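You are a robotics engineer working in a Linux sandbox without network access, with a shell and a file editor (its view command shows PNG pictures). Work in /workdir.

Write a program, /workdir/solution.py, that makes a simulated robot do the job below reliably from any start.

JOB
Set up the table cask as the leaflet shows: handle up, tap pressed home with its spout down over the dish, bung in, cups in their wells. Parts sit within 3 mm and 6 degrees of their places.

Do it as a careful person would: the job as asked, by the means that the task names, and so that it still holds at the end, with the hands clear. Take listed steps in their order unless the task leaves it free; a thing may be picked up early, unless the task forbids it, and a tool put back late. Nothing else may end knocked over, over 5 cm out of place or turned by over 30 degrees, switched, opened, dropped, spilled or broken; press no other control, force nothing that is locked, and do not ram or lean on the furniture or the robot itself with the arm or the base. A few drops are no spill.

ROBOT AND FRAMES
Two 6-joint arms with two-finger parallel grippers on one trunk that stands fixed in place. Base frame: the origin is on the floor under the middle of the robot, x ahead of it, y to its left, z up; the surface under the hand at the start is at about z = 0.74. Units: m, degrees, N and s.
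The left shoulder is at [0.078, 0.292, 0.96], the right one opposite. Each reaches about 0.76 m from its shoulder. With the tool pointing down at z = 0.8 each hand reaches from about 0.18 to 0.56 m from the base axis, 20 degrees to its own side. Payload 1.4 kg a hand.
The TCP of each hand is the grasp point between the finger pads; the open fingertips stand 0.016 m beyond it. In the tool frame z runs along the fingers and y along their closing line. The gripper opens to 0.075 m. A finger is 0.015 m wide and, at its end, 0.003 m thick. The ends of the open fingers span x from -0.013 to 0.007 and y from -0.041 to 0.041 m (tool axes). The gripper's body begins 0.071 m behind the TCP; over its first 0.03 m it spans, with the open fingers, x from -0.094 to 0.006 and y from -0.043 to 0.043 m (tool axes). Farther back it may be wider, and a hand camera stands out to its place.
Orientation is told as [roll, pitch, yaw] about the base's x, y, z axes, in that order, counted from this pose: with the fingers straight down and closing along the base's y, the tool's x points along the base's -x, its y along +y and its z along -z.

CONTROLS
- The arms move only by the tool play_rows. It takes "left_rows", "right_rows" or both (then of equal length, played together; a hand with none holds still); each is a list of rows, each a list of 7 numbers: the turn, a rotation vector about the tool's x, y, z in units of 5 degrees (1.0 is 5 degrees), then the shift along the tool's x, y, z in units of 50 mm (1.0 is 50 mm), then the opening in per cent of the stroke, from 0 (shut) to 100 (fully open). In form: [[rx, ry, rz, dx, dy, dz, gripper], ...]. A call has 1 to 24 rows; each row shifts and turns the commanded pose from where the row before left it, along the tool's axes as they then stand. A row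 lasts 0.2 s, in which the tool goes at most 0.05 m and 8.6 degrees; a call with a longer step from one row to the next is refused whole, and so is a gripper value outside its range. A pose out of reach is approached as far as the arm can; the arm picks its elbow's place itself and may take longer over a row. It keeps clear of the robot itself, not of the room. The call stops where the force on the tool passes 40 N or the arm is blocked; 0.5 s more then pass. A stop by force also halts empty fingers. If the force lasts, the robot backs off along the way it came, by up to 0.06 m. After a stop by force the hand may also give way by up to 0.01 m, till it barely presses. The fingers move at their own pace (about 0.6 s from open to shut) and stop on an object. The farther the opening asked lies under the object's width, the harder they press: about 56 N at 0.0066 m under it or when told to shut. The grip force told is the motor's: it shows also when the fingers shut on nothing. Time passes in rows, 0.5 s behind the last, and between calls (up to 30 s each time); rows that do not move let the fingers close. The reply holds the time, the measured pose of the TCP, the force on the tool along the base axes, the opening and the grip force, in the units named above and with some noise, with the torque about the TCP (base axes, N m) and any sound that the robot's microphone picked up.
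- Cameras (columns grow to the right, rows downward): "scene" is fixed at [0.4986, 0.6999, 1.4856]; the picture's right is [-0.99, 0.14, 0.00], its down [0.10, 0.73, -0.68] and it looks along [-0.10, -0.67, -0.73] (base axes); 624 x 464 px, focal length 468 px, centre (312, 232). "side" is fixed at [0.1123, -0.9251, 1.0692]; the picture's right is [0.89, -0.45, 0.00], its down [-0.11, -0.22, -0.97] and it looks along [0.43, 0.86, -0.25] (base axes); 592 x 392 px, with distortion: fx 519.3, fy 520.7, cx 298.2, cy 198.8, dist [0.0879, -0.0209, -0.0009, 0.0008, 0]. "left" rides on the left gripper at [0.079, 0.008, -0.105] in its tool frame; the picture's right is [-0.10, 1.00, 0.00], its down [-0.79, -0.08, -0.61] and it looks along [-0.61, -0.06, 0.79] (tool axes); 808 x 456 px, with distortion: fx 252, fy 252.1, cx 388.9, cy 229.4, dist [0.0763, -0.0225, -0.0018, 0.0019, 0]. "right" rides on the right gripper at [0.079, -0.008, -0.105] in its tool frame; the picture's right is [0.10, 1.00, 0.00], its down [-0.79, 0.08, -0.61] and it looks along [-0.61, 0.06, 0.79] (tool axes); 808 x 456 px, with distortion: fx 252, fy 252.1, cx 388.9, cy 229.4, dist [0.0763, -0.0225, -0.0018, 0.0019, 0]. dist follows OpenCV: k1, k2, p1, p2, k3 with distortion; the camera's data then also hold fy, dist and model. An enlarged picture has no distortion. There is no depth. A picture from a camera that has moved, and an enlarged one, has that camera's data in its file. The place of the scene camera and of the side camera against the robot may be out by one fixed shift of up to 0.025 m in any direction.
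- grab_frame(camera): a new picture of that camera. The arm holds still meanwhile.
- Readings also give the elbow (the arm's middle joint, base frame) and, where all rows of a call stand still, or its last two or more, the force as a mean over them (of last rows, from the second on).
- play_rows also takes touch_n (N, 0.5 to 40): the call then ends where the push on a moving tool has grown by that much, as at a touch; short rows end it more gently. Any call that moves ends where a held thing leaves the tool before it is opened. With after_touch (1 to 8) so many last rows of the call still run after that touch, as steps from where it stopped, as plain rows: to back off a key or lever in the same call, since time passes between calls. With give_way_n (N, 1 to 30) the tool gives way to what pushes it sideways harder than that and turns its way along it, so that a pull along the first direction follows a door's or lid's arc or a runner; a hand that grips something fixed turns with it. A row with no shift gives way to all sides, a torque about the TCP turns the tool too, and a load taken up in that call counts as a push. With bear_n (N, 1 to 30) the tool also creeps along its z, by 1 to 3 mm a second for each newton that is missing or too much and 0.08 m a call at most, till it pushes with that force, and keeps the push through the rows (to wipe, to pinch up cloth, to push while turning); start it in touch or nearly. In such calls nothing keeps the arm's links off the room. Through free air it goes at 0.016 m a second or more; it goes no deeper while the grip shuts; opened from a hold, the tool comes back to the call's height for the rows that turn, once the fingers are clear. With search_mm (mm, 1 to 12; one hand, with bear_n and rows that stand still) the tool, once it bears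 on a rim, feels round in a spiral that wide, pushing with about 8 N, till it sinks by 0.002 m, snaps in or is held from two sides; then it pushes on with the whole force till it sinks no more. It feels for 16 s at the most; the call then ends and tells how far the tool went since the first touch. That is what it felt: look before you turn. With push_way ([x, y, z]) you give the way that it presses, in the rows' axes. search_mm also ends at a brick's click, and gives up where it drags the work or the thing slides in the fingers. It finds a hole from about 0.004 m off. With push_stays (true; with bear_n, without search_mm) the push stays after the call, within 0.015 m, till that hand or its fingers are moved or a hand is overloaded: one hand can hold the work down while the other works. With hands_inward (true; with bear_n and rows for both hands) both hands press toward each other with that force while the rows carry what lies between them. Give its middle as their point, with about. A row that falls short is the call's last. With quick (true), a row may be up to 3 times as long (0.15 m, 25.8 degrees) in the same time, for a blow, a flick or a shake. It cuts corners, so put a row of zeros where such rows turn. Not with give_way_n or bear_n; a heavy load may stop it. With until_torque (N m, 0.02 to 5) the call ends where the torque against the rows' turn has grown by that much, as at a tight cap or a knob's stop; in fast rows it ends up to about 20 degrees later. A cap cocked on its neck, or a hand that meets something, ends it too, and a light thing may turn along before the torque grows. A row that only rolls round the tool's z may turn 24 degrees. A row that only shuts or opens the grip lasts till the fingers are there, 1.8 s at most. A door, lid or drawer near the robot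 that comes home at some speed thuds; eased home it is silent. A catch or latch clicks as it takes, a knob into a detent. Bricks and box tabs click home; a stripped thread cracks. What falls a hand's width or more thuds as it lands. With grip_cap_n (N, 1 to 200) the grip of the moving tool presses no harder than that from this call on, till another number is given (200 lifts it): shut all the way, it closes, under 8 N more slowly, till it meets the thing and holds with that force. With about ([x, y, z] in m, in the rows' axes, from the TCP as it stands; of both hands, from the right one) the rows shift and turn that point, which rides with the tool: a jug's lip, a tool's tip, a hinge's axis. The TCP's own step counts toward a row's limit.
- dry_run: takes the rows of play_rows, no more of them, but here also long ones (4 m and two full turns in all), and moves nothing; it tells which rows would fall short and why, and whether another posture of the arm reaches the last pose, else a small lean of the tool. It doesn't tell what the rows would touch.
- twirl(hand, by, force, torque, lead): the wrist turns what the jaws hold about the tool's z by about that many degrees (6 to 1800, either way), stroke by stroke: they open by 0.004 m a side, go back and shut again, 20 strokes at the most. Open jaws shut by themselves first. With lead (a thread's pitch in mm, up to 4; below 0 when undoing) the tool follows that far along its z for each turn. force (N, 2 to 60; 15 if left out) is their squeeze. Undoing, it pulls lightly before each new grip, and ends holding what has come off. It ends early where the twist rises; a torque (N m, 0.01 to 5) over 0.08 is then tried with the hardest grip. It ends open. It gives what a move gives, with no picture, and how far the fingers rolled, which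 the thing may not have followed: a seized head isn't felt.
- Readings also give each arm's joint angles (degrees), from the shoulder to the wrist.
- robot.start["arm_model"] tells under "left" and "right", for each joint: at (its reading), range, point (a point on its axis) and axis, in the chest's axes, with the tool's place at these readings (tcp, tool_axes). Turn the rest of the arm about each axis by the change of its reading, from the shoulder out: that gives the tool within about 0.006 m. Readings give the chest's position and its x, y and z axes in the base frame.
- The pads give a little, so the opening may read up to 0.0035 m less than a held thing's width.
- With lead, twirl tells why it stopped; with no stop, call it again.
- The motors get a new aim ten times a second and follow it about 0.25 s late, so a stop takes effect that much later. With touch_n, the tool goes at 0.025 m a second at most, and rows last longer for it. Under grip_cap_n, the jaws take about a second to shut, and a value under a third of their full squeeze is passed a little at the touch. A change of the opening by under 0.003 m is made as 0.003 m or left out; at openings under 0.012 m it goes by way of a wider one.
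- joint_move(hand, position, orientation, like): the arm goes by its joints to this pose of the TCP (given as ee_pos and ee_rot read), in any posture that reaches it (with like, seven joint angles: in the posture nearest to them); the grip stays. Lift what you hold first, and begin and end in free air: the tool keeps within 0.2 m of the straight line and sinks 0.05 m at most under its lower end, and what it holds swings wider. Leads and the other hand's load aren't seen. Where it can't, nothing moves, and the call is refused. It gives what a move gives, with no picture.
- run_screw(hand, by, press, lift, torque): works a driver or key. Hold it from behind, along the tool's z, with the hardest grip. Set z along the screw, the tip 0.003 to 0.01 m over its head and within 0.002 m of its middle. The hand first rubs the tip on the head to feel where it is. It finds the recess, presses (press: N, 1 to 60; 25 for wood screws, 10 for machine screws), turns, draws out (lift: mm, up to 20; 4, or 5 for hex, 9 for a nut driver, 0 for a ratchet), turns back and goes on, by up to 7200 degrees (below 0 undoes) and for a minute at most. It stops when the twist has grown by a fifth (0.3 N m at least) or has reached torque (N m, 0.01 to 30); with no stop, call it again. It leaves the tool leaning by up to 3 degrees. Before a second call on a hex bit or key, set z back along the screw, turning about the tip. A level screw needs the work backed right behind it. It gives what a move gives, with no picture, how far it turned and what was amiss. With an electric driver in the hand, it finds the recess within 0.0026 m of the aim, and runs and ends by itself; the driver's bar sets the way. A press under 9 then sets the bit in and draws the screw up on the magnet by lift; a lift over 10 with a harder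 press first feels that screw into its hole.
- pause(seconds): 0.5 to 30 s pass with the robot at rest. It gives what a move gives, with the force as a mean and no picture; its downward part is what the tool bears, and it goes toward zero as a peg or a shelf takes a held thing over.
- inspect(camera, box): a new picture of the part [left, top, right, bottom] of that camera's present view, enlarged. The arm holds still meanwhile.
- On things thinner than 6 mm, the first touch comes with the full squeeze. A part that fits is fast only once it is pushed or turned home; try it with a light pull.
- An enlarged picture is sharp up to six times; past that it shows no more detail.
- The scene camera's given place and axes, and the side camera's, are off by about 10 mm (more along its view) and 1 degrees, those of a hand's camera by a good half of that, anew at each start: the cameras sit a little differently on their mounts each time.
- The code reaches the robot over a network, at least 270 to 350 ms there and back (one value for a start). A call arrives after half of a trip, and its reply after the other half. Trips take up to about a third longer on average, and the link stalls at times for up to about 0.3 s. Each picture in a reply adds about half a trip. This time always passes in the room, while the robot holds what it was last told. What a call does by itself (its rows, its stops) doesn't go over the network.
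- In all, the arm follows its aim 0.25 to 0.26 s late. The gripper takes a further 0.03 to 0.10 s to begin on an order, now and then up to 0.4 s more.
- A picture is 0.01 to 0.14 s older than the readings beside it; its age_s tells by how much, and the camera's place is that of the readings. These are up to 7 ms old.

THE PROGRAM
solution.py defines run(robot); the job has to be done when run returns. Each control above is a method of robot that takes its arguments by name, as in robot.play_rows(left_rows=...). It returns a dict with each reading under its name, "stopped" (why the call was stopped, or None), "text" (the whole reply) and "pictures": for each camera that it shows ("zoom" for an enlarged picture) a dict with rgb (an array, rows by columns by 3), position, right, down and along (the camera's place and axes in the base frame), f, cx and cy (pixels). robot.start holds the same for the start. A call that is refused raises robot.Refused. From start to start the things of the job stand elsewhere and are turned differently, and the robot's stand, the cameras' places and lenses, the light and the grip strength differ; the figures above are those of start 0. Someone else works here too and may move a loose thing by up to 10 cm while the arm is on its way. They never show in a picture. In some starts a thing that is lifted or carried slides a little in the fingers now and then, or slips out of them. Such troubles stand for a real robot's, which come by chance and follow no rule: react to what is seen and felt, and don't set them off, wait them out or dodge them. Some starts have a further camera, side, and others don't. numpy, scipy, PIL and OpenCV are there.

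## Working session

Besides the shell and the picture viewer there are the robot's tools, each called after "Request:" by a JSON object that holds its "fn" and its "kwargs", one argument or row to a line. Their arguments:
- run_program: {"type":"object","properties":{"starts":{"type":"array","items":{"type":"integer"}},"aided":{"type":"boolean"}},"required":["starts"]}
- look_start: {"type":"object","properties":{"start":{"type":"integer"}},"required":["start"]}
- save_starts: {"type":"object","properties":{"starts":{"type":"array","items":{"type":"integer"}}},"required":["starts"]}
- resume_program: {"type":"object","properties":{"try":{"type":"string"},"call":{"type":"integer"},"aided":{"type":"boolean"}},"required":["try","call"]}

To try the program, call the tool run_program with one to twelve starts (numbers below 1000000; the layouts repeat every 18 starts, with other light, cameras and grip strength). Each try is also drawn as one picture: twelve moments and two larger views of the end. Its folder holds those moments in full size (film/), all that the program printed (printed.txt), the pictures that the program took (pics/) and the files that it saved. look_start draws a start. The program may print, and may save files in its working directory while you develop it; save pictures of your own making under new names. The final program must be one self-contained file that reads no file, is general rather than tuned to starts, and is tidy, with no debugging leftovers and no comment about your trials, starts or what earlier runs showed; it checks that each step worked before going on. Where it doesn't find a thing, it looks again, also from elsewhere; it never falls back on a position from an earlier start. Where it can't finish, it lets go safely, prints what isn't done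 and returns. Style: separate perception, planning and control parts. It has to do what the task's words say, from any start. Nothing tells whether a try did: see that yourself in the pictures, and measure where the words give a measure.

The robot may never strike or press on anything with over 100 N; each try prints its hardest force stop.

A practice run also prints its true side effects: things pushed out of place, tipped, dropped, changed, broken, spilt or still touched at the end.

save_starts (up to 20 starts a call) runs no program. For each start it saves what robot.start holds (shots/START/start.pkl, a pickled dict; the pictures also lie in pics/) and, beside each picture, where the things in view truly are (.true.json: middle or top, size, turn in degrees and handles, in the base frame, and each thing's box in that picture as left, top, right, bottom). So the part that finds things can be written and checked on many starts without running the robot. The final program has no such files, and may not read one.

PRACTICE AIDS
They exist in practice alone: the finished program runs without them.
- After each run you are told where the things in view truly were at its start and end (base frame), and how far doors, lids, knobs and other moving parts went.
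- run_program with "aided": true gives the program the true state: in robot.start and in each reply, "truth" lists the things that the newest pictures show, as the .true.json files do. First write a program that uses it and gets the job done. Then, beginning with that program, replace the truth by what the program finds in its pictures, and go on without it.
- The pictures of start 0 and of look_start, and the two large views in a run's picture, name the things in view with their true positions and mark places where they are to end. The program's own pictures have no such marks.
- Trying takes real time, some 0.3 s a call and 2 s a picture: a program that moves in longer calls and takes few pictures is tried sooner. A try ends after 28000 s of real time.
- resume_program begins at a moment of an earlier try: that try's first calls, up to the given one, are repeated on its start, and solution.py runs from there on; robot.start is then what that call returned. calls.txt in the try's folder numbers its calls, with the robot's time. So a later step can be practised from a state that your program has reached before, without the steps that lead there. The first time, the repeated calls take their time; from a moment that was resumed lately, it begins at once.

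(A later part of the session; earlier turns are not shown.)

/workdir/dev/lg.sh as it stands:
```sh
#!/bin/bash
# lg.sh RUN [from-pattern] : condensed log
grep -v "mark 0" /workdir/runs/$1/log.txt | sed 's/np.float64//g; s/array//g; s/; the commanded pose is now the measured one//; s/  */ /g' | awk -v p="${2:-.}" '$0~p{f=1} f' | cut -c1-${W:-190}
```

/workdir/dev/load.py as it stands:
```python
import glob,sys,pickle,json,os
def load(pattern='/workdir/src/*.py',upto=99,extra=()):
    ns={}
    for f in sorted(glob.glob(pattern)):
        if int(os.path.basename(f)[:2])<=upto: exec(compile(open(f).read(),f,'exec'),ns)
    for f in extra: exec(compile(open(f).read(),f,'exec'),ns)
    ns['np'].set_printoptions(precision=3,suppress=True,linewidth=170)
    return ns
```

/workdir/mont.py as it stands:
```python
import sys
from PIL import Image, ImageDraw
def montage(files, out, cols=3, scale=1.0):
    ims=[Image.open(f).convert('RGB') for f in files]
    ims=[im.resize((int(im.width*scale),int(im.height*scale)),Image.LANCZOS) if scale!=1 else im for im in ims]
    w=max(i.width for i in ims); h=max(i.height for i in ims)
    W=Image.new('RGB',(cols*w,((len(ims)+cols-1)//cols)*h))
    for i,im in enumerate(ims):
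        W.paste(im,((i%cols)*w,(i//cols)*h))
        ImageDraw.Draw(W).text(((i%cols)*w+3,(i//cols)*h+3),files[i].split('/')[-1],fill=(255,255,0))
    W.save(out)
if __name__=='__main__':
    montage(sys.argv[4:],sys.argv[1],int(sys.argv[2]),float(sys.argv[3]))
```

Request:
{"fn": "run_program", "kwargs": {
  "starts": [82,83,84,85,86,87,88,89,90,91,92,93],
  "aided": true
}}

```text
start 82: the program ran to its end; ended at 2197 s after 918 calls; force stops 0; side effects: none; picture: runs/037_start82/film.png
truly, at the start (base frame, m): cask plinth middle [0.528, 0.112, 0.752], turned -175.0 degrees; cask saddle middle [0.535, 0.316, 0.789], turned -83.0 degrees; cask saddle middle [0.594, 0.323, 0.789], turned -83.0 degrees; table cask middle [0.535, -0.13, 0.816], turned -83.0 degrees; wooden bung middle [0.656, 0.334, 0.754], turned -107.0 degrees; drip dish middle [0.338, 0.429, 0.751], turned -129.0 degrees; tasting cup middle [0.366, -0.213, 0.763], turned -81.0 degrees; tasting cup middle [0.331, -0.112, 0.763], turned 93.0 degrees; tasting cup middle [0.327, 0.158, 0.763], turned 165.0 degrees; tasting cup middle [0.513, -0.297, 0.763], turned 107.0 degrees; brass tap middle [0.497, 0.472, 0.749], turned -124.0 degrees; tap block middle [0.45, 0.33, 0.75], turned -90.0 degrees; saddle rack middle [0.564, 0.319, 0.748], turned -83.0 degrees
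truly, at the end (base frame, m): cask plinth middle [0.495, 0.107, 0.752], turned 165.0 degrees; cask saddle middle [0.475, 0.032, 0.796], turned -15.0 degrees; cask saddle middle [0.497, 0.114, 0.796], turned -15.0 degrees; table cask middle [0.487, 0.079, 0.883], turned 165.0 degrees; wooden bung middle [0.476, 0.036, 0.93], turned -87.0 degrees; drip dish middle [0.513, 0.179, 0.764], turned -48.0 degrees; tasting cup middle [0.387, 0.084, 0.776], turned -121.0 degrees; tasting cup middle [0.6, 0.122, 0.776], turned 95.0 degrees; tasting cup middle [0.577, 0.033, 0.776], turned -165.0 degrees; tasting cup middle [0.41, 0.171, 0.776], turned 143.0 degrees; brass tap middle [0.511, 0.166, 0.843], turned 165.0 degrees
truly, parts that move: sixth cream game bead slides from 0 (shut) to 228 (open) mm: 0 at the start, 0 to 0 on the way, 0 at the end; sixth red game bead slides from 0 (shut) to 228 (open) mm: 0 at the start, 0 to 0 on the way, 0 at the end
65 survey missing [] off: 
104 towed plinth [ 37.8  -3.3 -18. ] got [ 32.6   2.7 -19.7]
126 towed saddle rack [-0.3 -0.5 18. ] got [-3.2  0.5 18.2]
559 tap True at 22 N drift 8
The cask is set up.
918 errors sad 0.8/0.2 sad 0.8/0.0 dis 0.8/0.3 cas 0.7/0.1 tap 0.1/0.9 bun 0.1/0.3 cup 0.3/0.1 cup 0.2/0.3 cup 0.4/0.1 cup 0.5/0.1 troubles 2 t 2197 real 4037

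start 83: the program ran to its end; ended at 1882 s after 822 calls; force stops 0; side effects: none; picture: runs/037_start83/film.png
truly, at the start (base frame, m): cask plinth middle [0.451, 0.183, 0.752], turned -180.0 degrees; cask saddle middle [0.534, 0.401, 0.789], turned -85.0 degrees; cask saddle middle [0.593, 0.406, 0.789], turned -85.0 degrees; table cask middle [0.577, -0.051, 0.816], turned -94.0 degrees; wooden bung middle [0.354, 0.506, 0.754], turned -81.0 degrees; drip dish middle [0.571, 0.549, 0.751], turned -71.0 degrees; tasting cup middle [0.54, -0.195, 0.763], turned 50.0 degrees; tasting cup middle [0.437, -0.083, 0.763], turned 89.0 degrees; tasting cup middle [0.42, -0.182, 0.763], turned 22.0 degrees; tasting cup middle [0.318, -0.098, 0.763], turned 92.0 degrees; brass tap middle [0.313, 0.437, 0.749], turned 139.0 degrees; tap block middle [0.45, 0.38, 0.75], turned -90.0 degrees
truly, at the end (base frame, m): cask plinth middle [0.455, 0.184, 0.752], turned 170.0 degrees; cask saddle middle [0.44, 0.108, 0.796], turned 170.0 degrees; cask saddle middle [0.456, 0.191, 0.796], turned 170.0 degrees; table cask middle [0.449, 0.156, 0.883], turned 170.0 degrees; wooden bung middle [0.441, 0.112, 0.93], turned 179.0 degrees; drip dish middle [0.468, 0.255, 0.764], turned -104.0 degrees; tasting cup middle [0.365, 0.241, 0.776], turned 85.0 degrees; tasting cup middle [0.542, 0.117, 0.776], turned -167.0 degrees; tasting cup middle [0.348, 0.152, 0.776], turned 56.0 degrees; tasting cup middle [0.558, 0.206, 0.776], turned 139.0 degrees; brass tap middle [0.466, 0.245, 0.843], turned 170.0 degrees
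51 survey missing [] off: 
88 towed plinth [  0.1  -0.3 -12.1] got [ -2.3  -1.9 -10.6]
115 towed saddle rack [ -0.5  -0.6 -23. ] got [ -0.4  -3.2 -22.6]
515 tap True at 25 N drift 3
The cask is set up.
822 errors sad 0.8/0.3 sad 0.5/0.3 dis 0.3/0.1 cas 0.8/0.2 tap 0.5/2.1 bun 0.3/0.1 cup 0.1/0.2 cup 0.5/0.2 cup 0.5/0.2 cup 0.5/0.1 troubles 1 t 1882 real 3328

start 84: the program ran to its end; ended at 2106 s after 801 calls; force stops 0; side effects: none; picture: runs/037_start84/film.png
truly, at the start (base frame, m): cask plinth middle [0.517, 0.091, 0.752], turned -97.0 degrees; cask saddle middle [0.551, 0.355, 0.789], turned -112.0 degrees; cask saddle middle [0.607, 0.333, 0.789], turned -112.0 degrees; table cask middle [0.459, -0.173, 0.816], turned 6.0 degrees; wooden bung middle [0.284, 0.245, 0.754], turned 22.0 degrees; drip dish middle [0.615, 0.504, 0.751], turned -64.0 degrees; tasting cup middle [0.345, -0.115, 0.763], turned -47.0 degrees; tasting cup middle [0.357, -0.241, 0.763], turned -95.0 degrees; tasting cup middle [0.628, -0.283, 0.763], turned 40.0 degrees; tasting cup middle [0.508, -0.32, 0.763], turned -77.0 degrees; brass tap middle [0.452, 0.467, 0.749], turned -112.0 degrees; tap block middle [0.45, 0.33, 0.75], turned -90.0 degrees
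truly, at the end (base frame, m): cask plinth middle [0.517, 0.091, 0.752], turned -97.0 degrees; cask saddle middle [0.594, 0.082, 0.796], turned 83.0 degrees; cask saddle middle [0.51, 0.093, 0.796], turned 83.0 degrees; table cask middle [0.545, 0.088, 0.883], turned -97.0 degrees; wooden bung middle [0.588, 0.083, 0.93], turned 76.0 degrees; drip dish middle [0.444, 0.101, 0.764], turned 80.0 degrees; tasting cup middle [0.578, 0.183, 0.776], turned -28.0 degrees; tasting cup middle [0.357, -0.241, 0.763], turned -95.0 degrees; tasting cup middle [0.428, -0.113, 0.759], turned 139.0 degrees; tasting cup middle [0.508, -0.32, 0.763], turned -77.0 degrees; brass tap middle [0.455, 0.1, 0.843], turned -97.0 degrees
truly, parts that move: sixth cream game bead slides from 0 (shut) to 228 (open) mm: 0 at the start, 0 to 0 on the way, 0 at the end; sixth red game bead slides from 0 (shut) to 228 (open) mm: 0 at the start, 0 to 0 on the way, 0 at the end; fifth red game bead slides from 0 (shut) to 228 (open) mm: 0 at the start, 0 to 0 on the way, 0 at the end; fifth cream game bead slides from 0 (shut) to 228 (open) mm: 0 at the start, 0 to 0 on the way, 0 at the end; fourth red game bead slides from 0 (shut) to 228 (open) mm: 0 at the start, 0 to 0 on the way, 0 at the end
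54 survey missing [] off: 
457 tap True at 31 N drift 13
Not in place: cup, cup, cup
801 errors sad 0.4/0.2 sad 0.5/0.2 dis 0.3/0.1 cas 1.1/0.2 tap 0.2/0.2 bun 0.1/0.1 cup 0.7/0.5 cup 65.4/82.7 cup 35.7/0.5 cup 48.0/82.7 troubles 14 t 2106 real 5876

start 85: the program ran to its end; ended at 2865 s after 1193 calls; force stops 0; side effects: none; picture: runs/037_start85/film.png
truly, at the start (base frame, m): cask plinth middle [0.503, 0.014, 0.752], turned -94.0 degrees; cask saddle middle [0.545, 0.23, 0.789], turned -90.0 degrees; cask saddle middle [0.605, 0.23, 0.789], turned -90.0 degrees; table cask middle [0.486, -0.217, 0.816], turned 95.0 degrees; wooden bung middle [0.301, 0.183, 0.754], turned -6.0 degrees; drip dish middle [0.532, 0.389, 0.751], turned -158.0 degrees; tasting cup middle [0.358, -0.349, 0.763], turned -92.0 degrees; tasting cup middle [0.452, -0.359, 0.763], turned 91.0 degrees; tasting cup middle [0.517, -0.383, 0.763], turned 2.0 degrees; tasting cup middle [0.312, -0.133, 0.763], turned -166.0 degrees; brass tap middle [0.302, -0.005, 0.749], turned -85.0 degrees; tap block middle [0.45, 0.23, 0.75], turned -90.0 degrees; saddle rack middle [0.575, 0.23, 0.748], turned -90.0 degrees
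truly, at the end (base frame, m): cask plinth middle [0.503, 0.014, 0.752], turned -94.0 degrees; cask saddle middle [0.635, 0.005, 0.768], turned -90.0 degrees; cask saddle middle [0.49, 0.015, 0.797], turned -94.0 degrees; table cask middle [0.569, 0.009, 0.855], turned -97.0 degrees; wooden bung middle [0.301, 0.183, 0.754], turned -6.0 degrees; drip dish middle [0.43, 0.02, 0.764], turned 146.0 degrees; tasting cup middle [0.469, 0.115, 0.776], turned -24.0 degrees; tasting cup middle [0.456, -0.081, 0.776], turned 123.0 degrees; tasting cup middle [0.546, -0.087, 0.776], turned 22.0 degrees; tasting cup middle [0.559, 0.109, 0.776], turned -141.0 degrees; brass tap middle [0.271, 0.449, 0.749], turned 7.0 degrees
130 survey missing [] off:  cask plinth 8 cask saddle 8 cask saddle 8 wooden bung 8 drip dish 23 tasting cup 8 saddle rack 8
170 towed saddle rack [-0.7 20.6 12.1] got [ 3.1 20.9 13.1]
786 tap False at 34 N drift 23
Not in place: saddle, saddle, cask, tap, bung
1193 errors sad 56.3/94.7 sad 5.9/9.5 dis 0.5/0.2 cas 46.5/15.6 tap 280.2/115.8 bun 157.4/15.1 cup 0.4/0.1 cup 0.4/0.2 cup 0.4/0.1 cup 0.4/0.1 troubles 16 t 2864 real 4777

start 86: the program ran to its end; ended at 1894 s after 826 calls; force stops 0; side effects: none; picture: runs/037_start86/film.png
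truly, at the start (base frame, m): cask plinth middle [0.541, 0.08, 0.752], turned -1.0 degrees; cask saddle middle [0.529, 0.318, 0.789], turned -96.0 degrees; cask saddle middle [0.589, 0.312, 0.789], turned -96.0 degrees; table cask middle [0.598, -0.143, 0.816], turned 92.0 degrees; wooden bung middle [0.341, -0.05, 0.754], turned -31.0 degrees; drip dish middle [0.327, 0.216, 0.751], turned -77.0 degrees; tasting cup middle [0.511, -0.274, 0.763], turned -146.0 degrees; tasting cup middle [0.605, -0.376, 0.763], turned 151.0 degrees; tasting cup middle [0.287, -0.251, 0.763], turned 136.0 degrees; tasting cup middle [0.354, -0.109, 0.763], turned 88.0 degrees; brass tap middle [0.288, 0.1, 0.749], turned 176.0 degrees; tap block middle [0.45, 0.28, 0.75], turned -90.0 degrees; saddle rack middle [0.559, 0.315, 0.748], turned -96.0 degrees
truly, at the end (base frame, m): cask plinth middle [0.508, 0.074, 0.752], turned 12.0 degrees; cask saddle middle [0.492, 0.15, 0.796], turned 12.0 degrees; cask saddle middle [0.509, 0.067, 0.796], turned 12.0 degrees; table cask middle [0.501, 0.104, 0.883], turned 12.0 degrees; wooden bung middle [0.493, 0.147, 0.93], turned -13.0 degrees; drip dish middle [0.524, 0.002, 0.764], turned 53.0 degrees; tasting cup middle [0.613, 0.055, 0.776], turned -39.0 degrees; tasting cup middle [0.42, 0.015, 0.776], turned -169.0 degrees; tasting cup middle [0.402, 0.103, 0.776], turned -175.0 degrees; tasting cup middle [0.594, 0.143, 0.776], turned 86.0 degrees; brass tap middle [0.52, 0.015, 0.843], turned 12.0 degrees
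truly, parts that move: fifth red game bead slides from 0 (shut) to 228 (open) mm: 0 at the start, 0 to 0 on the way, 0 at the end; fourth cream game bead slides from 0 (shut) to 228 (open) mm: 0 at the start, 0 to 0 on the way, 0 at the end; fifth cream game bead slides from 0 (shut) to 228 (open) mm: 0 at the start, 0 to 0 on the way, 0 at the end; fourth red game bead slides from 0 (shut) to 228 (open) mm: 0 at the start, 0 to 0 on the way, 0 at the end; sixth red game bead slides from 0 (shut) to 228 (open) mm: 0 at the start, 0 to 0 on the way, 0 at the end
72 survey missing [] off: 
109 towed plinth [-39.3  -0.9  12.1] got [-32.1  -6.   12.8]
134 towed saddle rack [ 1.  -2.3 23. ] got [ 3.4 -2.4 22.2]
479 tap True at 22 N drift 2
The cask is set up.
826 errors sad 0.7/0.2 sad 0.4/0.3 dis 0.5/0.1 cas 1.9/0.2 tap 0.1/0.8 bun 0.3/0.2 cup 1.2/1.2 cup 0.3/0.5 cup 0.5/0.1 cup 0.4/0.3 troubles 0 t 1894 real 3492

start 87: the program ran to its end; ended at 1832 s after 778 calls; force stops 0; side effects: none; picture: runs/037_start87/film.png
truly, at the start (base frame, m): cask plinth middle [0.424, -0.024, 0.752], turned 179.0 degrees; cask saddle middle [0.527, 0.167, 0.789], turned -88.0 degrees; cask saddle middle [0.587, 0.169, 0.789], turned -88.0 degrees; table cask middle [0.594, -0.286, 0.816], turned -137.0 degrees; wooden bung middle [0.523, 0.392, 0.754], turned 88.0 degrees; drip dish middle [0.496, 0.325, 0.751], turned 76.0 degrees; tasting cup middle [0.439, -0.217, 0.763], turned -120.0 degrees; tasting cup middle [0.622, 0.01, 0.763], turned -162.0 degrees; tasting cup middle [0.439, -0.411, 0.763], turned 11.0 degrees; tasting cup middle [0.579, -0.428, 0.763], turned 151.0 degrees; brass tap middle [0.368, 0.19, 0.749], turned 44.0 degrees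; tap block middle [0.45, 0.18, 0.75], turned -90.0 degrees
truly, at the end (base frame, m): cask plinth middle [0.424, -0.024, 0.752], turned 179.0 degrees; cask saddle middle [0.425, -0.016, 0.796], turned -1.0 degrees; cask saddle middle [0.423, -0.103, 0.796], turned -1.0 degrees; table cask middle [0.424, -0.054, 0.883], turned 179.0 degrees; wooden bung middle [0.423, -0.098, 0.93], turned -2.0 degrees; drip dish middle [0.425, 0.05, 0.764], turned 48.0 degrees; tasting cup middle [0.522, -0.076, 0.776], turned -108.0 degrees; tasting cup middle [0.522, 0.016, 0.776], turned 161.0 degrees; tasting cup middle [0.325, -0.072, 0.776], turned -96.0 degrees; tasting cup middle [0.327, 0.016, 0.776], turned -147.0 degrees; brass tap middle [0.426, 0.037, 0.842], turned 179.0 degrees
truly, parts that move: sixth cream game bead slides from 0 (shut) to 228 (open) mm: 0 at the start, 0 to 0 on the way, 0 at the end; sixth red game bead slides from 0 (shut) to 228 (open) mm: 0 at the start, 0 to 0 on the way, 0 at the end; fifth red game bead slides from 0 (shut) to 228 (open) mm: 0 at the start, 0 to 0 on the way, 0 at the end; fifth cream game bead slides from 0 (shut) to 228 (open) mm: 0 at the start, 0 to 0 on the way, 0 at the end
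48 survey missing [] off: 
86 towed saddle rack [ 0.1 -0.4 12. ] got [-1.6 -3.8 11.8]
482 tap True at 22 N drift 1
The cask is set up.
778 errors sad 0.3/0.4 sad 2.0/2.2 dis 0.3/0.5 cas 2.2/0.8 tap 0.2/0.6 bun 0.1/0.3 cup 0.5/1.3 cup 0.5/0.1 cup 0.3/0.3 cup 0.5/0.3 troubles 2 t 1832 real 3016

start 88: the program ran to its end; ended at 1848 s after 810 calls; force stops 0; side effects: none; picture: runs/037_start88/film.png
truly, at the start (base frame, m): cask plinth middle [0.451, 0.114, 0.752], turned -94.0 degrees; cask saddle middle [0.58, 0.358, 0.789], turned -97.0 degrees; cask saddle middle [0.64, 0.35, 0.789], turned -97.0 degrees; table cask middle [0.614, -0.116, 0.816], turned -106.0 degrees; wooden bung middle [0.399, 0.423, 0.754], turned 104.0 degrees; drip dish middle [0.577, 0.495, 0.751], turned -78.0 degrees; tasting cup middle [0.567, -0.302, 0.763], turned -164.0 degrees; tasting cup middle [0.316, -0.094, 0.763], turned 142.0 degrees; tasting cup middle [0.415, -0.077, 0.763], turned -15.0 degrees; tasting cup middle [0.441, -0.254, 0.763], turned -29.0 degrees; brass tap middle [0.443, 0.535, 0.749], turned 98.0 degrees; tap block middle [0.45, 0.33, 0.75], turned -90.0 degrees; saddle rack middle [0.61, 0.354, 0.748], turned -97.0 degrees
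truly, at the end (base frame, m): cask plinth middle [0.451, 0.114, 0.752], turned -94.0 degrees; cask saddle middle [0.529, 0.109, 0.796], turned 86.0 degrees; cask saddle middle [0.444, 0.115, 0.796], turned 86.0 degrees; table cask middle [0.479, 0.112, 0.883], turned -94.0 degrees; wooden bung middle [0.523, 0.109, 0.93], turned 89.0 degrees; drip dish middle [0.378, 0.119, 0.764], turned -128.0 degrees; tasting cup middle [0.405, 0.02, 0.776], turned -116.0 degrees; tasting cup middle [0.493, 0.013, 0.776], turned 105.0 degrees; tasting cup middle [0.508, 0.208, 0.776], turned -20.0 degrees; tasting cup middle [0.419, 0.215, 0.776], turned -32.0 degrees; brass tap middle [0.389, 0.119, 0.844], turned -94.0 degrees
56 survey missing [] off:  brass tap 8
90 towed saddle rack [ -0.7  -0.2 -18. ] got [ -1.    2.6 -17.5]
473 tap True at 31 N drift 5
The cask is set up.
810 errors sad 0.7/0.1 sad 0.2/0.5 dis 0.5/0.1 cas 1.0/0.4 tap 0.1/0.4 bun 0.1/0.1 cup 0.4/0.1 cup 0.3/0.1 cup 0.4/0.1 cup 0.3/0.1 troubles 0 t 1847 real 3243

start 89: the program ran to its end; ended at 1764 s after 758 calls; force stops 0; side effects: none; picture: runs/037_start89/film.png
truly, at the start (base frame, m): cask plinth middle [0.477, 0.048, 0.752], turned -7.0 degrees; cask saddle middle [0.541, 0.27, 0.789], turned -95.0 degrees; cask saddle middle [0.6, 0.265, 0.789], turned -95.0 degrees; table cask middle [0.59, -0.159, 0.816], turned -90.0 degrees; wooden bung middle [0.364, 0.386, 0.754], turned 30.0 degrees; drip dish middle [0.5, 0.39, 0.751], turned -6.0 degrees; tasting cup middle [0.471, -0.173, 0.763], turned 122.0 degrees; tasting cup middle [0.479, -0.372, 0.763], turned -163.0 degrees; tasting cup middle [0.478, -0.25, 0.763], turned 104.0 degrees; tasting cup middle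 [0.24, -0.126, 0.763], turned -100.0 degrees; brass tap middle [0.593, 0.453, 0.749], turned -150.0 degrees; tap block middle [0.45, 0.28, 0.75], turned -90.0 degrees
truly, at the end (base frame, m): cask plinth middle [0.443, 0.043, 0.752], turned 11.0 degrees; cask saddle middle [0.429, 0.119, 0.796], turned -169.0 degrees; cask saddle middle [0.444, 0.035, 0.796], turned -169.0 degrees; table cask middle [0.438, 0.071, 0.883], turned 10.0 degrees; wooden bung middle [0.43, 0.115, 0.93], turned -21.0 degrees; drip dish middle [0.457, -0.028, 0.764], turned -61.0 degrees; tasting cup middle [0.53, 0.111, 0.776], turned 46.0 degrees; tasting cup middle [0.353, -0.015, 0.776], turned -108.0 degrees; tasting cup middle [0.547, 0.022, 0.776], turned -141.0 degrees; tasting cup middle [0.337, 0.074, 0.776], turned -38.0 degrees; brass tap middle [0.454, -0.018, 0.843], turned 10.0 degrees
57 survey missing [] off: 
94 towed plinth [-38.9  -3.5  18. ] got [-33.  -10.   17.5]
124 towed saddle rack [  1.2   1.7 -23.1] got [  1.6  -1.3 -22.9]
453 tap True at 19 N drift 1
The cask is set up.
758 errors sad 0.6/0.1 sad 0.3/0.2 dis 0.5/0.2 cas 0.4/0.3 tap 0.3/1.6 bun 0.2/0.2 cup 0.4/0.1 cup 0.4/0.9 cup 0.4/0.3 cup 0.4/0.2 troubles 0 t 1764 real 3268

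start 90: the program ran to its end; ended at 1972 s after 874 calls; force stops 0; side effects: none; picture: runs/037_start90/film.png
truly, at the start (base frame, m): cask plinth middle [0.5, -0.04, 0.752], turned -90.0 degrees; cask saddle middle [0.578, 0.169, 0.789], turned -83.0 degrees; cask saddle middle [0.637, 0.176, 0.789], turned -83.0 degrees; table cask middle [0.612, -0.276, 0.816], turned -94.0 degrees; wooden bung middle [0.541, 0.124, 0.754], turned -147.0 degrees; drip dish middle [0.556, 0.39, 0.751], turned -104.0 degrees; tasting cup middle [0.327, 0.01, 0.763], turned -10.0 degrees; tasting cup middle [0.373, -0.283, 0.763], turned -23.0 degrees; tasting cup middle [0.472, -0.268, 0.763], turned 157.0 degrees; tasting cup middle [0.532, -0.481, 0.763], turned 13.0 degrees; brass tap middle [0.333, 0.154, 0.749], turned 134.0 degrees; tap block middle [0.474, 0.193, 0.75], turned -105.0 degrees; saddle rack middle [0.608, 0.173, 0.748], turned -83.0 degrees
truly, at the end (base frame, m): cask plinth middle [0.5, -0.04, 0.752], turned -90.0 degrees; cask saddle middle [0.577, -0.04, 0.796], turned -90.0 degrees; cask saddle middle [0.493, -0.04, 0.796], turned -90.0 degrees; table cask middle [0.53, -0.04, 0.883], turned -90.0 degrees; wooden bung middle [0.574, -0.04, 0.93], turned 33.0 degrees; drip dish middle [0.428, -0.039, 0.764], turned -153.0 degrees; tasting cup middle [0.55, 0.058, 0.776], turned -7.0 degrees; tasting cup middle [0.459, -0.138, 0.776], turned -20.0 degrees; tasting cup middle [0.549, -0.138, 0.776], turned -159.0 degrees; tasting cup middle [0.459, 0.058, 0.776], turned 43.0 degrees; brass tap middle [0.44, -0.039, 0.843], turned -90.0 degrees
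truly, parts that move: sixth cream game bead slides from 0 (shut) to 228 (open) mm: 0 at the start, 0 to 0 on the way, 0 at the end; sixth red game bead slides from 0 (shut) to 228 (open) mm: 0 at the start, 0 to 0 on the way, 0 at the end
64 survey missing [] off: 
101 towed saddle rack [ 0.6 -0.  12. ] got [ 0.4 -3.5 12. ]
451 tap True at 31 N drift 9
The cask is set up.
874 errors sad 0.6/0.1 sad 0.3/0.3 dis 0.6/0.0 cas 1.2/0.6 tap 0.2/0.3 bun 0.1/0.2 cup 0.6/0.1 cup 0.3/0.2 cup 0.5/0.2 cup 0.2/0.1 troubles 2 t 1972 real 3152

start 91: the program ran to its end; ended at 1854 s after 822 calls; force stops 0; side effects: none; picture: runs/037_start91/film.png
truly, at the start (base frame, m): cask plinth middle [0.506, 0.059, 0.752], turned -88.0 degrees; cask saddle middle [0.555, 0.277, 0.789], turned -93.0 degrees; cask saddle middle [0.615, 0.274, 0.789], turned -93.0 degrees; table cask middle [0.371, -0.192, 0.816], turned -93.0 degrees; wooden bung middle [0.657, 0.1, 0.754], turned 144.0 degrees; drip dish middle [0.718, 0.419, 0.751], turned 99.0 degrees; tasting cup middle [0.492, -0.292, 0.763], turned -71.0 degrees; tasting cup middle [0.584, -0.369, 0.763], turned -28.0 degrees; tasting cup middle [0.528, -0.212, 0.763], turned 127.0 degrees; tasting cup middle [0.627, -0.152, 0.763], turned -132.0 degrees; brass tap middle [0.323, 0.215, 0.749], turned -69.0 degrees; tap block middle [0.45, 0.28, 0.75], turned -90.0 degrees; saddle rack middle [0.585, 0.276, 0.748], turned -93.0 degrees
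truly, at the end (base frame, m): cask plinth middle [0.506, 0.059, 0.752], turned -88.0 degrees; cask saddle middle [0.584, 0.062, 0.796], turned 92.0 degrees; cask saddle middle [0.498, 0.059, 0.796], turned 92.0 degrees; table cask middle [0.534, 0.06, 0.883], turned -88.0 degrees; wooden bung middle [0.578, 0.062, 0.93], turned 143.0 degrees; drip dish middle [0.433, 0.058, 0.764], turned -156.0 degrees; tasting cup middle [0.469, -0.041, 0.776], turned -39.0 degrees; tasting cup middle [0.463, 0.156, 0.776], turned -23.0 degrees; tasting cup middle [0.553, 0.158, 0.776], turned 132.0 degrees; tasting cup middle [0.558, -0.038, 0.776], turned -107.0 degrees; brass tap middle [0.443, 0.057, 0.843], turned -88.0 degrees
66 survey missing [] off: 
100 towed saddle rack [ 12.8  13.6 -23. ] got [ 11.1   9.2 -22.8]
475 tap True at 22 N drift 5
The cask is set up.
822 errors sad 0.8/0.3 sad 0.5/0.1 dis 0.5/0.1 cas 0.8/0.2 tap 0.2/0.5 bun 0.1/0.1 cup 0.5/0.2 cup 0.2/0.1 cup 0.5/0.2 cup 0.3/0.1 troubles 1 t 1854 real 3124

start 92: the program ran to its end; ended at 1776 s after 761 calls; force stops 0; side effects: none; picture: runs/037_start92/film.png
truly, at the start (base frame, m): cask plinth middle [0.475, -0.004, 0.752], turned -89.0 degrees; cask saddle middle [0.613, 0.218, 0.789], turned -91.0 degrees; cask saddle middle [0.672, 0.216, 0.789], turned -91.0 degrees; table cask middle [0.576, -0.275, 0.816], turned 95.0 degrees; wooden bung middle [0.53, 0.199, 0.754], turned -88.0 degrees; drip dish middle [0.591, 0.381, 0.751], turned -110.0 degrees; tasting cup middle [0.31, -0.344, 0.763], turned 157.0 degrees; tasting cup middle [0.569, -0.394, 0.763], turned -133.0 degrees; tasting cup middle [0.396, -0.329, 0.763], turned -109.0 degrees; tasting cup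 middle [0.414, -0.24, 0.763], turned -106.0 degrees; brass tap middle [0.483, 0.415, 0.749], turned 22.0 degrees; tap block middle [0.45, 0.23, 0.75], turned -90.0 degrees
truly, at the end (base frame, m): cask plinth middle [0.475, -0.004, 0.752], turned -89.0 degrees; cask saddle middle [0.553, -0.003, 0.796], turned -90.0 degrees; cask saddle middle [0.468, -0.004, 0.796], turned -89.0 degrees; table cask middle [0.504, -0.004, 0.883], turned -89.0 degrees; wooden bung middle [0.548, -0.003, 0.93], turned -79.0 degrees; drip dish middle [0.402, -0.003, 0.764], turned -148.0 degrees; tasting cup middle [0.436, -0.103, 0.776], turned -78.0 degrees; tasting cup middle [0.434, 0.094, 0.776], turned -130.0 degrees; tasting cup middle [0.524, 0.095, 0.776], turned -74.0 degrees; tasting cup middle [0.526, -0.101, 0.776], turned -17.0 degrees; brass tap middle [0.414, -0.005, 0.843], turned -89.0 degrees
truly, parts that move: sixth cream game bead slides from 0 (shut) to 228 (open) mm: 0 at the start, 0 to 0 on the way, 0 at the end; fifth cream game bead slides from 0 (shut) to 228 (open) mm: 0 at the start, 0 to 0 on the way, 0 at the end
60 survey missing [] off: 
94 towed saddle rack [-0.6 37.3 23. ] got [ 1.  35.1 24.1]
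483 tap True at 19 N drift 1
The cask is set up.
761 errors sad 1.2/1.0 sad 0.7/0.1 dis 0.6/0.1 cas 0.7/0.6 tap 0.2/0.6 bun 0.2/0.2 cup 0.3/0.4 cup 0.1/0.1 cup 0.5/0.2 cup 0.3/0.2 troubles 4 t 1776 real 3081

start 93: the program ran to its end; ended at 1656 s after 774 calls; force stops 0; side effects: none; picture: runs/037_start93/film.png
truly, at the start (base frame, m): cask plinth middle [0.556, -0.056, 0.752], turned -87.0 degrees; cask saddle middle [0.528, 0.23, 0.789], turned -83.0 degrees; cask saddle middle [0.588, 0.238, 0.789], turned -83.0 degrees; table cask middle [0.513, -0.279, 0.816], turned -89.0 degrees; wooden bung middle [0.403, 0.31, 0.754], turned -130.0 degrees; drip dish middle [0.308, 0.125, 0.751], turned -149.0 degrees; tasting cup middle [0.306, -0.052, 0.763], turned -44.0 degrees; tasting cup middle [0.391, -0.094, 0.763], turned 152.0 degrees; tasting cup middle [0.619, -0.455, 0.763], turned -151.0 degrees; tasting cup middle [0.342, -0.36, 0.763], turned -163.0 degrees; brass tap middle [0.464, 0.417, 0.749], turned 33.0 degrees; tap block middle [0.45, 0.18, 0.75], turned -90.0 degrees; saddle rack middle [0.558, 0.234, 0.748], turned -83.0 degrees
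truly, at the end (base frame, m): cask plinth middle [0.556, -0.062, 0.752], turned -77.0 degrees; cask saddle middle [0.632, -0.044, 0.796], turned -77.0 degrees; cask saddle middle [0.549, -0.064, 0.796], turned -77.0 degrees; table cask middle [0.584, -0.055, 0.883], turned -77.0 degrees; wooden bung middle [0.627, -0.045, 0.93], turned -166.0 degrees; drip dish middle [0.484, -0.078, 0.764], turned -170.0 degrees; tasting cup middle [0.582, 0.046, 0.776], turned -22.0 degrees; tasting cup middle [0.626, -0.146, 0.776], turned -149.0 degrees; tasting cup middle [0.495, 0.024, 0.776], turned -119.0 degrees; tasting cup middle [0.539, -0.166, 0.776], turned -42.0 degrees; brass tap middle [0.496, -0.076, 0.843], turned -77.0 degrees
truly, parts that move: sixth cream game bead slides from 0 (shut) to 228 (open) mm: 0 at the start, 0 to 0 on the way, 0 at the end; sixth red game bead slides from 0 (shut) to 228 (open) mm: 0 at the start, 0 to 0 on the way, 0 at the end; fifth red game bead slides from 0 (shut) to 228 (open) mm: 0 at the start, 0 to 0 on the way, 0 at the end; fifth cream game bead slides from 0 (shut) to 228 (open) mm: 0 at the start, 0 to 0 on the way, 0 at the end
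79 survey missing [] off: 
116 towed plinth [-0.4 -1.  11.8] got [ 4.6 -0.2 10.2]
457 tap True at 25 N drift 9
The cask is set up.
774 errors sad 0.6/0.2 sad 0.5/0.5 dis 0.5/0.2 cas 0.8/0.1 tap 0.3/0.9 bun 0.1/0.2 cup 0.7/1.4 cup 0.4/0.2 cup 0.4/0.1 cup 0.2/0.2 troubles 0 t 1656 real 3106
```

```bash
cd /workdir; W=170 dev/lg.sh 037_start84 "FILL bung" | grep -v "identify.*None" | head -120
```

```text
 535 1202 FILL bung [0.588 0.083 0.915]
 535 1202 plan ('left', '', (5.0), 22, ([ 3., -6., 29.]), ([-0.3, 0.6, -0.7])) 2s
 544 1233 settle left [ 0. 5.7 -1.6] -> [-1.8 8.7 -1.1]
 545 1238 settle left [-1.8 8.7 -1.1] -> [-0.7 3.8 0.4]
 553 1254 picked 21.2 20.5 [ 1.4 -0. -1.6 0.1 0.2 -0.1]
 553 1254 plan ('left', '', (2.2), 22, ([ 4., -8., 29.]), ([-0.3, 0.6, -0.7])) 2s
 568 1300 line_up J2 6 rocks 0.42 seen 1.34
 576 1328 line_up J2 5 rocks 0.45 seen 0.30
 582 1339 pushed [ 0.3 -0.3 -0.1 0.3 0.1 -0.1] 
 587 1348 pushed [ 0.1 -0.3 1.5 0.4 0. -0. ] 
 592 1356 => 0.1 mm 0.0 deg [ -0.1 -0.2 -0.1 0. -0. -42. ]
 592 1356 FILL cup [0.577 0.182 0.752]
 592 1356 plan ('left', '', (3.7), 43, ([ 4., 3., 39.]), ([-0.7, -0.5, -0.6])) 3s
 610 1392 picked 43.2 42.5 [ 1.6 -0. -0.6 0.2 0.1 -0.4]
 610 1392 plan ('left', '', (1.7), 45, ([ 5., 4., 38.]), ([-0.7, -0.5, -0.6])) 1s
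 619 1429 line_up J2 2 rocks 0.67 seen 1.48
 623 1441 line_up J2 2 rocks 0.29 seen 0.66
 628 1452 pushed [ 0.6 0.7 0.4 -0.5 1.1 -0.1] 
 632 1460 => 0.9 mm 0.8 deg [ -0.6 -1.1 0.8 -0.2 -1.1 -162.1]
 632 1460 FILL cup [ 0.553 -0.012 0.752]
 632 1460 plan ('right', '', (3.8), 43, ([ 0., 5., 39.]), ([ 0. , -0.8, -0.6])) 1s
 644 1496 settle right [-2.3 4. 0.5] -> [ 4.6 3.1 -0.4]
 645 1502 settle right [ 4.6 3.1 -0.4] -> [ 2.2 -0.1 0.7]
 654 1516 picked 42.8 42.5 [ 0.8 0.1 -0.2 -0.3 0.1 0.3]
 654 1516 plan ('right', '', (1.6), 45, ([ 0., 5., 38.]), ([ 0. , -0.8, -0.6])) 1s
 664 1538 line_up J2 2 rocks 0.33 seen 0.75
 670 1549 pushed [ 0.1 -0.5 6.4 1.8 0.1 -0.1] 
 675 1558 pushed [-0.3 -1.2 6. 2.8 0.2 -0.1] 
 682 1578 TROUBLE the cup has slid in the fingers @ ['run', 'enter', 'check_grip']
 688 1586 FILL cup [ 0.553 -0.013 0.752]
 688 1586 plan ('right', '', (1.6), 44, ([ 0., 4., 37.]), ([ 0. , -0.9, -0.5])) 2s
 698 1606 line_up J2 2 rocks 0.12 seen 0.70
 704 1618 pushed [ 0.2 -0.5 6.4 2.3 -0.1 -0.2] 
 709 1627 pushed [-0.1 -1.4 6.4 1.7 0.2 -0.3] 
 714 1636 TROUBLE the cup has slid in the fingers @ ['run', 'enter', 'check_grip']
 720 1644 FILL cup [ 0.553 -0.012 0.752]
 720 1644 plan None 262s
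 720 1644 TROUBLE no way to bring the cup @ ['attempt', 'fill', 'bring']
 724 1678 FILL cup [ 0.553 -0.012 0.752]
 724 1678 plan None 241s
 724 1678 TROUBLE no way to bring the cup @ ['attempt', 'fill', 'bring']
 728 1711 FILL cup [ 0.553 -0.012 0.752]
 728 1711 plan None 235s
 728 1711 TROUBLE no way to bring the cup @ ['attempt', 'fill', 'bring']
 732 1744 FILL cup [0.488 0.193 0.753]
 732 1744 plan None 232s
 732 1744 TROUBLE no way to bring the cup @ ['attempt', 'fill', 'bring']
 736 1778 FILL cup [0.488 0.193 0.753]
 736 1778 plan None 231s
 736 1778 TROUBLE no way to bring the cup @ ['attempt', 'fill', 'bring']
 740 1811 FILL cup [0.488 0.193 0.753]
 740 1811 plan None 236s
 740 1811 TROUBLE no way to bring the cup @ ['attempt', 'fill', 'bring']
 744 1844 FILL cup [0.488 0.193 0.753]
 744 1844 plan None 244s
 744 1844 TROUBLE no way to bring the cup @ ['attempt', 'fill', 'bring']
 748 1878 FILL cup [ 0.464 -0.001 0.753]
 748 1878 plan None 199s
 748 1878 TROUBLE no way to bring the cup @ ['attempt', 'fill', 'bring']
 752 1911 FILL cup [ 0.464 -0.001 0.753]
 752 1911 plan None 228s
 752 1911 TROUBLE no way to bring the cup @ ['attempt', 'fill', 'bring']
 756 1944 FILL cup [ 0.464 -0.001 0.753]
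 756 1944 plan None 213s
 756 1944 TROUBLE no way to bring the cup @ ['attempt', 'fill', 'bring']
 760 1978 FILL cup [ 0.464 -0.001 0.753]
 760 1978 plan None 219s
 760 1978 TROUBLE no way to bring the cup @ ['attempt', 'fill', 'bring']
 773 2060 TRUTH tasting cup [ 0.428 -0.113 0.759] off [ 2. 12. -7.]
 775 2060 track cup main 0.83 ['scene', 'side', 'right'] [ 3.8 -2.6 10.7 12.9 4.9 0.1]
 775 2060 put down cup table [ 5.4 -3.6 14.7 12.1 5.3 -0. ]
 782 2085 TRUTH tasting cup [ 0.428 -0.113 0.759] off [ 2. 1. -0.]
 801 2106 errors sad 0.4/0.2 sad 0.5/0.2 dis 0.3/0.1 cas 1.1/0.2 tap 0.2/0.2 bun 0.1/0.1 cup 0.7/0.5 cup 65.4/82.7 cup 35.7/0.5 cup 48.0/82.7 troubles 14 t 2106 real 5876
```

View /workdir/runs/037_start84/film.png

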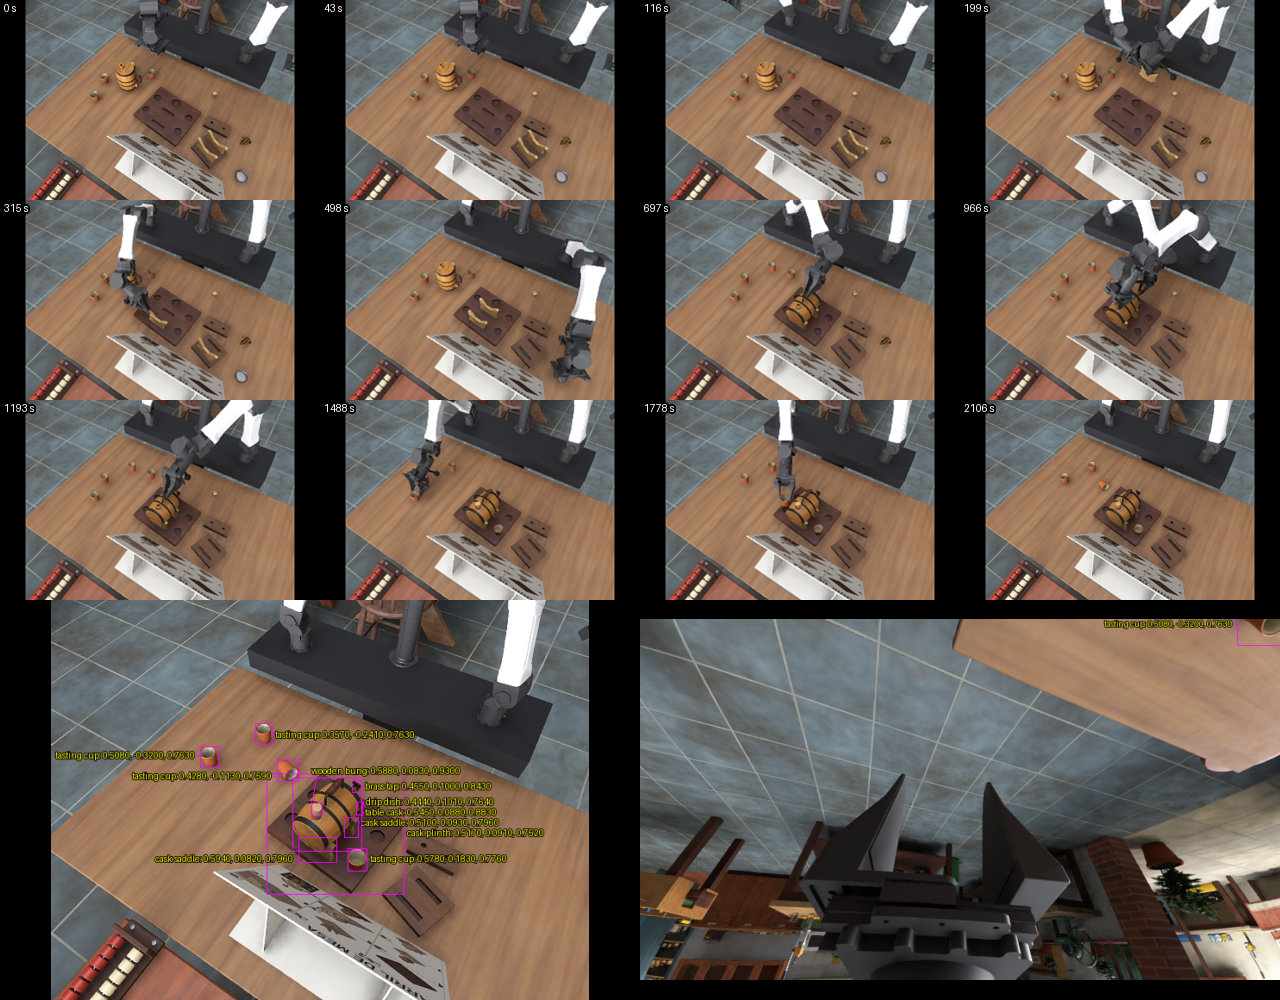

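```bash
cd /workdir; cat dev/calls_mont.py; sed -n 660,722p runs/037_start84/calls.txt | awk '{printf "%s:%s ", $1, substr($4,1,4)}'; echo; python dev/calls_mont.py 037_start84 3 0.62 668-670 673-675 712-714
```

```text
# calls_mont.py RUN cols scale call...  -> pics/m.png
import sys,glob,subprocess
run=sys.argv[1]; base=f'/workdir/runs/{run}'
ins=[int(l.split()[0]) for l in open(base+'/calls.txt') if l.strip().endswith('inspect')]
z=sorted(glob.glob(base+'/pics/*_zoom.png'),key=lambda p:int(p.split('/')[-1].split('_')[0]))
m=dict(zip(ins,z))
calls=[]
for a in sys.argv[4:]:
    if '-' in a: x,y=map(int,a.split('-')); calls+=[c for c in range(x,y+1) if c in m]
    else: calls.append(int(a))
print([(c,m[c].split('/')[-1]) for c in calls])
subprocess.run(['python','/workdir/mont.py','/workdir/pics/m.png',sys.argv[2],sys.argv[3]]+[m[c] for c in calls])
660:play 661:play 662:insp 663:insp 664:insp 665:play 666:play 667:play 668:insp 669:insp 670:insp 671:play 672:play 673:insp 674:insp 675:insp 676:play 677:play 678:play 679:play 680:insp 681:insp 682:insp 683:play 684:play 685:paus 686:insp 687:insp 688:insp 689:play 690:insp 691:insp 692:insp 693:play 694:play 695:play 696:insp 697:insp 698:insp 699:play 700:play 701:play 702:insp 703:insp 704:insp 705:play 706:play 707:insp 708:insp 709:insp 710:play 711:play 712:insp 713:insp 714:insp 715:play 716:play 717:paus 718:insp 719:insp 720:insp 721:paus 722:insp 
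[(668, '726_zoom.png'), (669, '727_zoom.png'), (670, '728_zoom.png'), (673, '731_zoom.png'), (674, '732_zoom.png'), (675, '733_zoom.png'), (712, '771_zoom.png'), (713, '772_zoom.png'), (714, '773_zoom.png')]
```

View /workdir/pics/m.png

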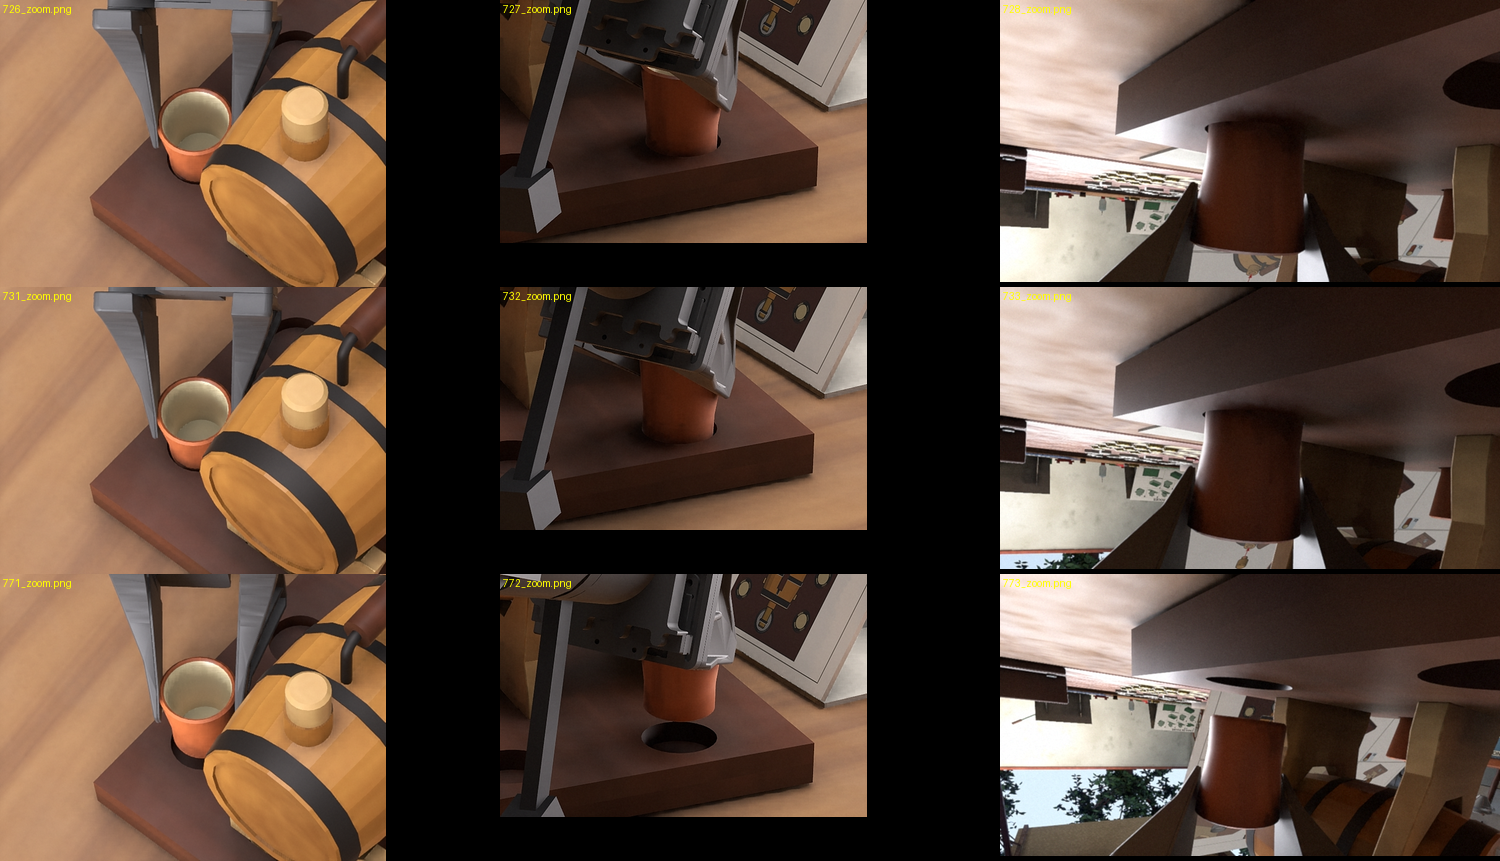

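```bash
cd /workdir; ls runs/037_start84/pics | grep "^72[4-8]"; ls runs/037_start84/*.pkl | tail -32 | xargs -n1 basename | tr '\n' ' '; cat dev/pre.py; python - <<'E'
import json,glob
for n in (720,721,722,726,727,728,731,732,733,771):
    for f in glob.glob(f'/workdir/runs/037_start84/pics/{n}_*true.json'):
        d=json.load(open(f)); 
        d=d if isinstance(d,list) else d.get('things',d)
        print(n,[(t['name'],t.get('centre'),t.get('turn')) for t in d if t['name'] in('tasting cup','cask plinth')])
E
```

```text
726_zoom.json
726_zoom.png
727_zoom.json
727_zoom.png
728_zoom.json
728_zoom.png
w0267.pkl w0328.pkl w0417p.pkl w0474.pkl w0535.pkl w0592.pkl w0632.pkl w0682t.pkl w0688.pkl w0714t.pkl w0720.pkl w0720t.pkl w0724.pkl w0724t.pkl w0728.pkl w0728t.pkl w0732.pkl w0732t.pkl w0736.pkl w0736t.pkl w0740.pkl w0740t.pkl w0744.pkl w0744t.pkl w0748.pkl w0748t.pkl w0752.pkl w0752t.pkl w0756.pkl w0756t.pkl w0760.pkl w0760t.pkl import sys,time,glob; sys.path.insert(0,'/workdir/dev')
from load import load
globals().update(load(extra=['/workdir/dev/aid.py']))
```

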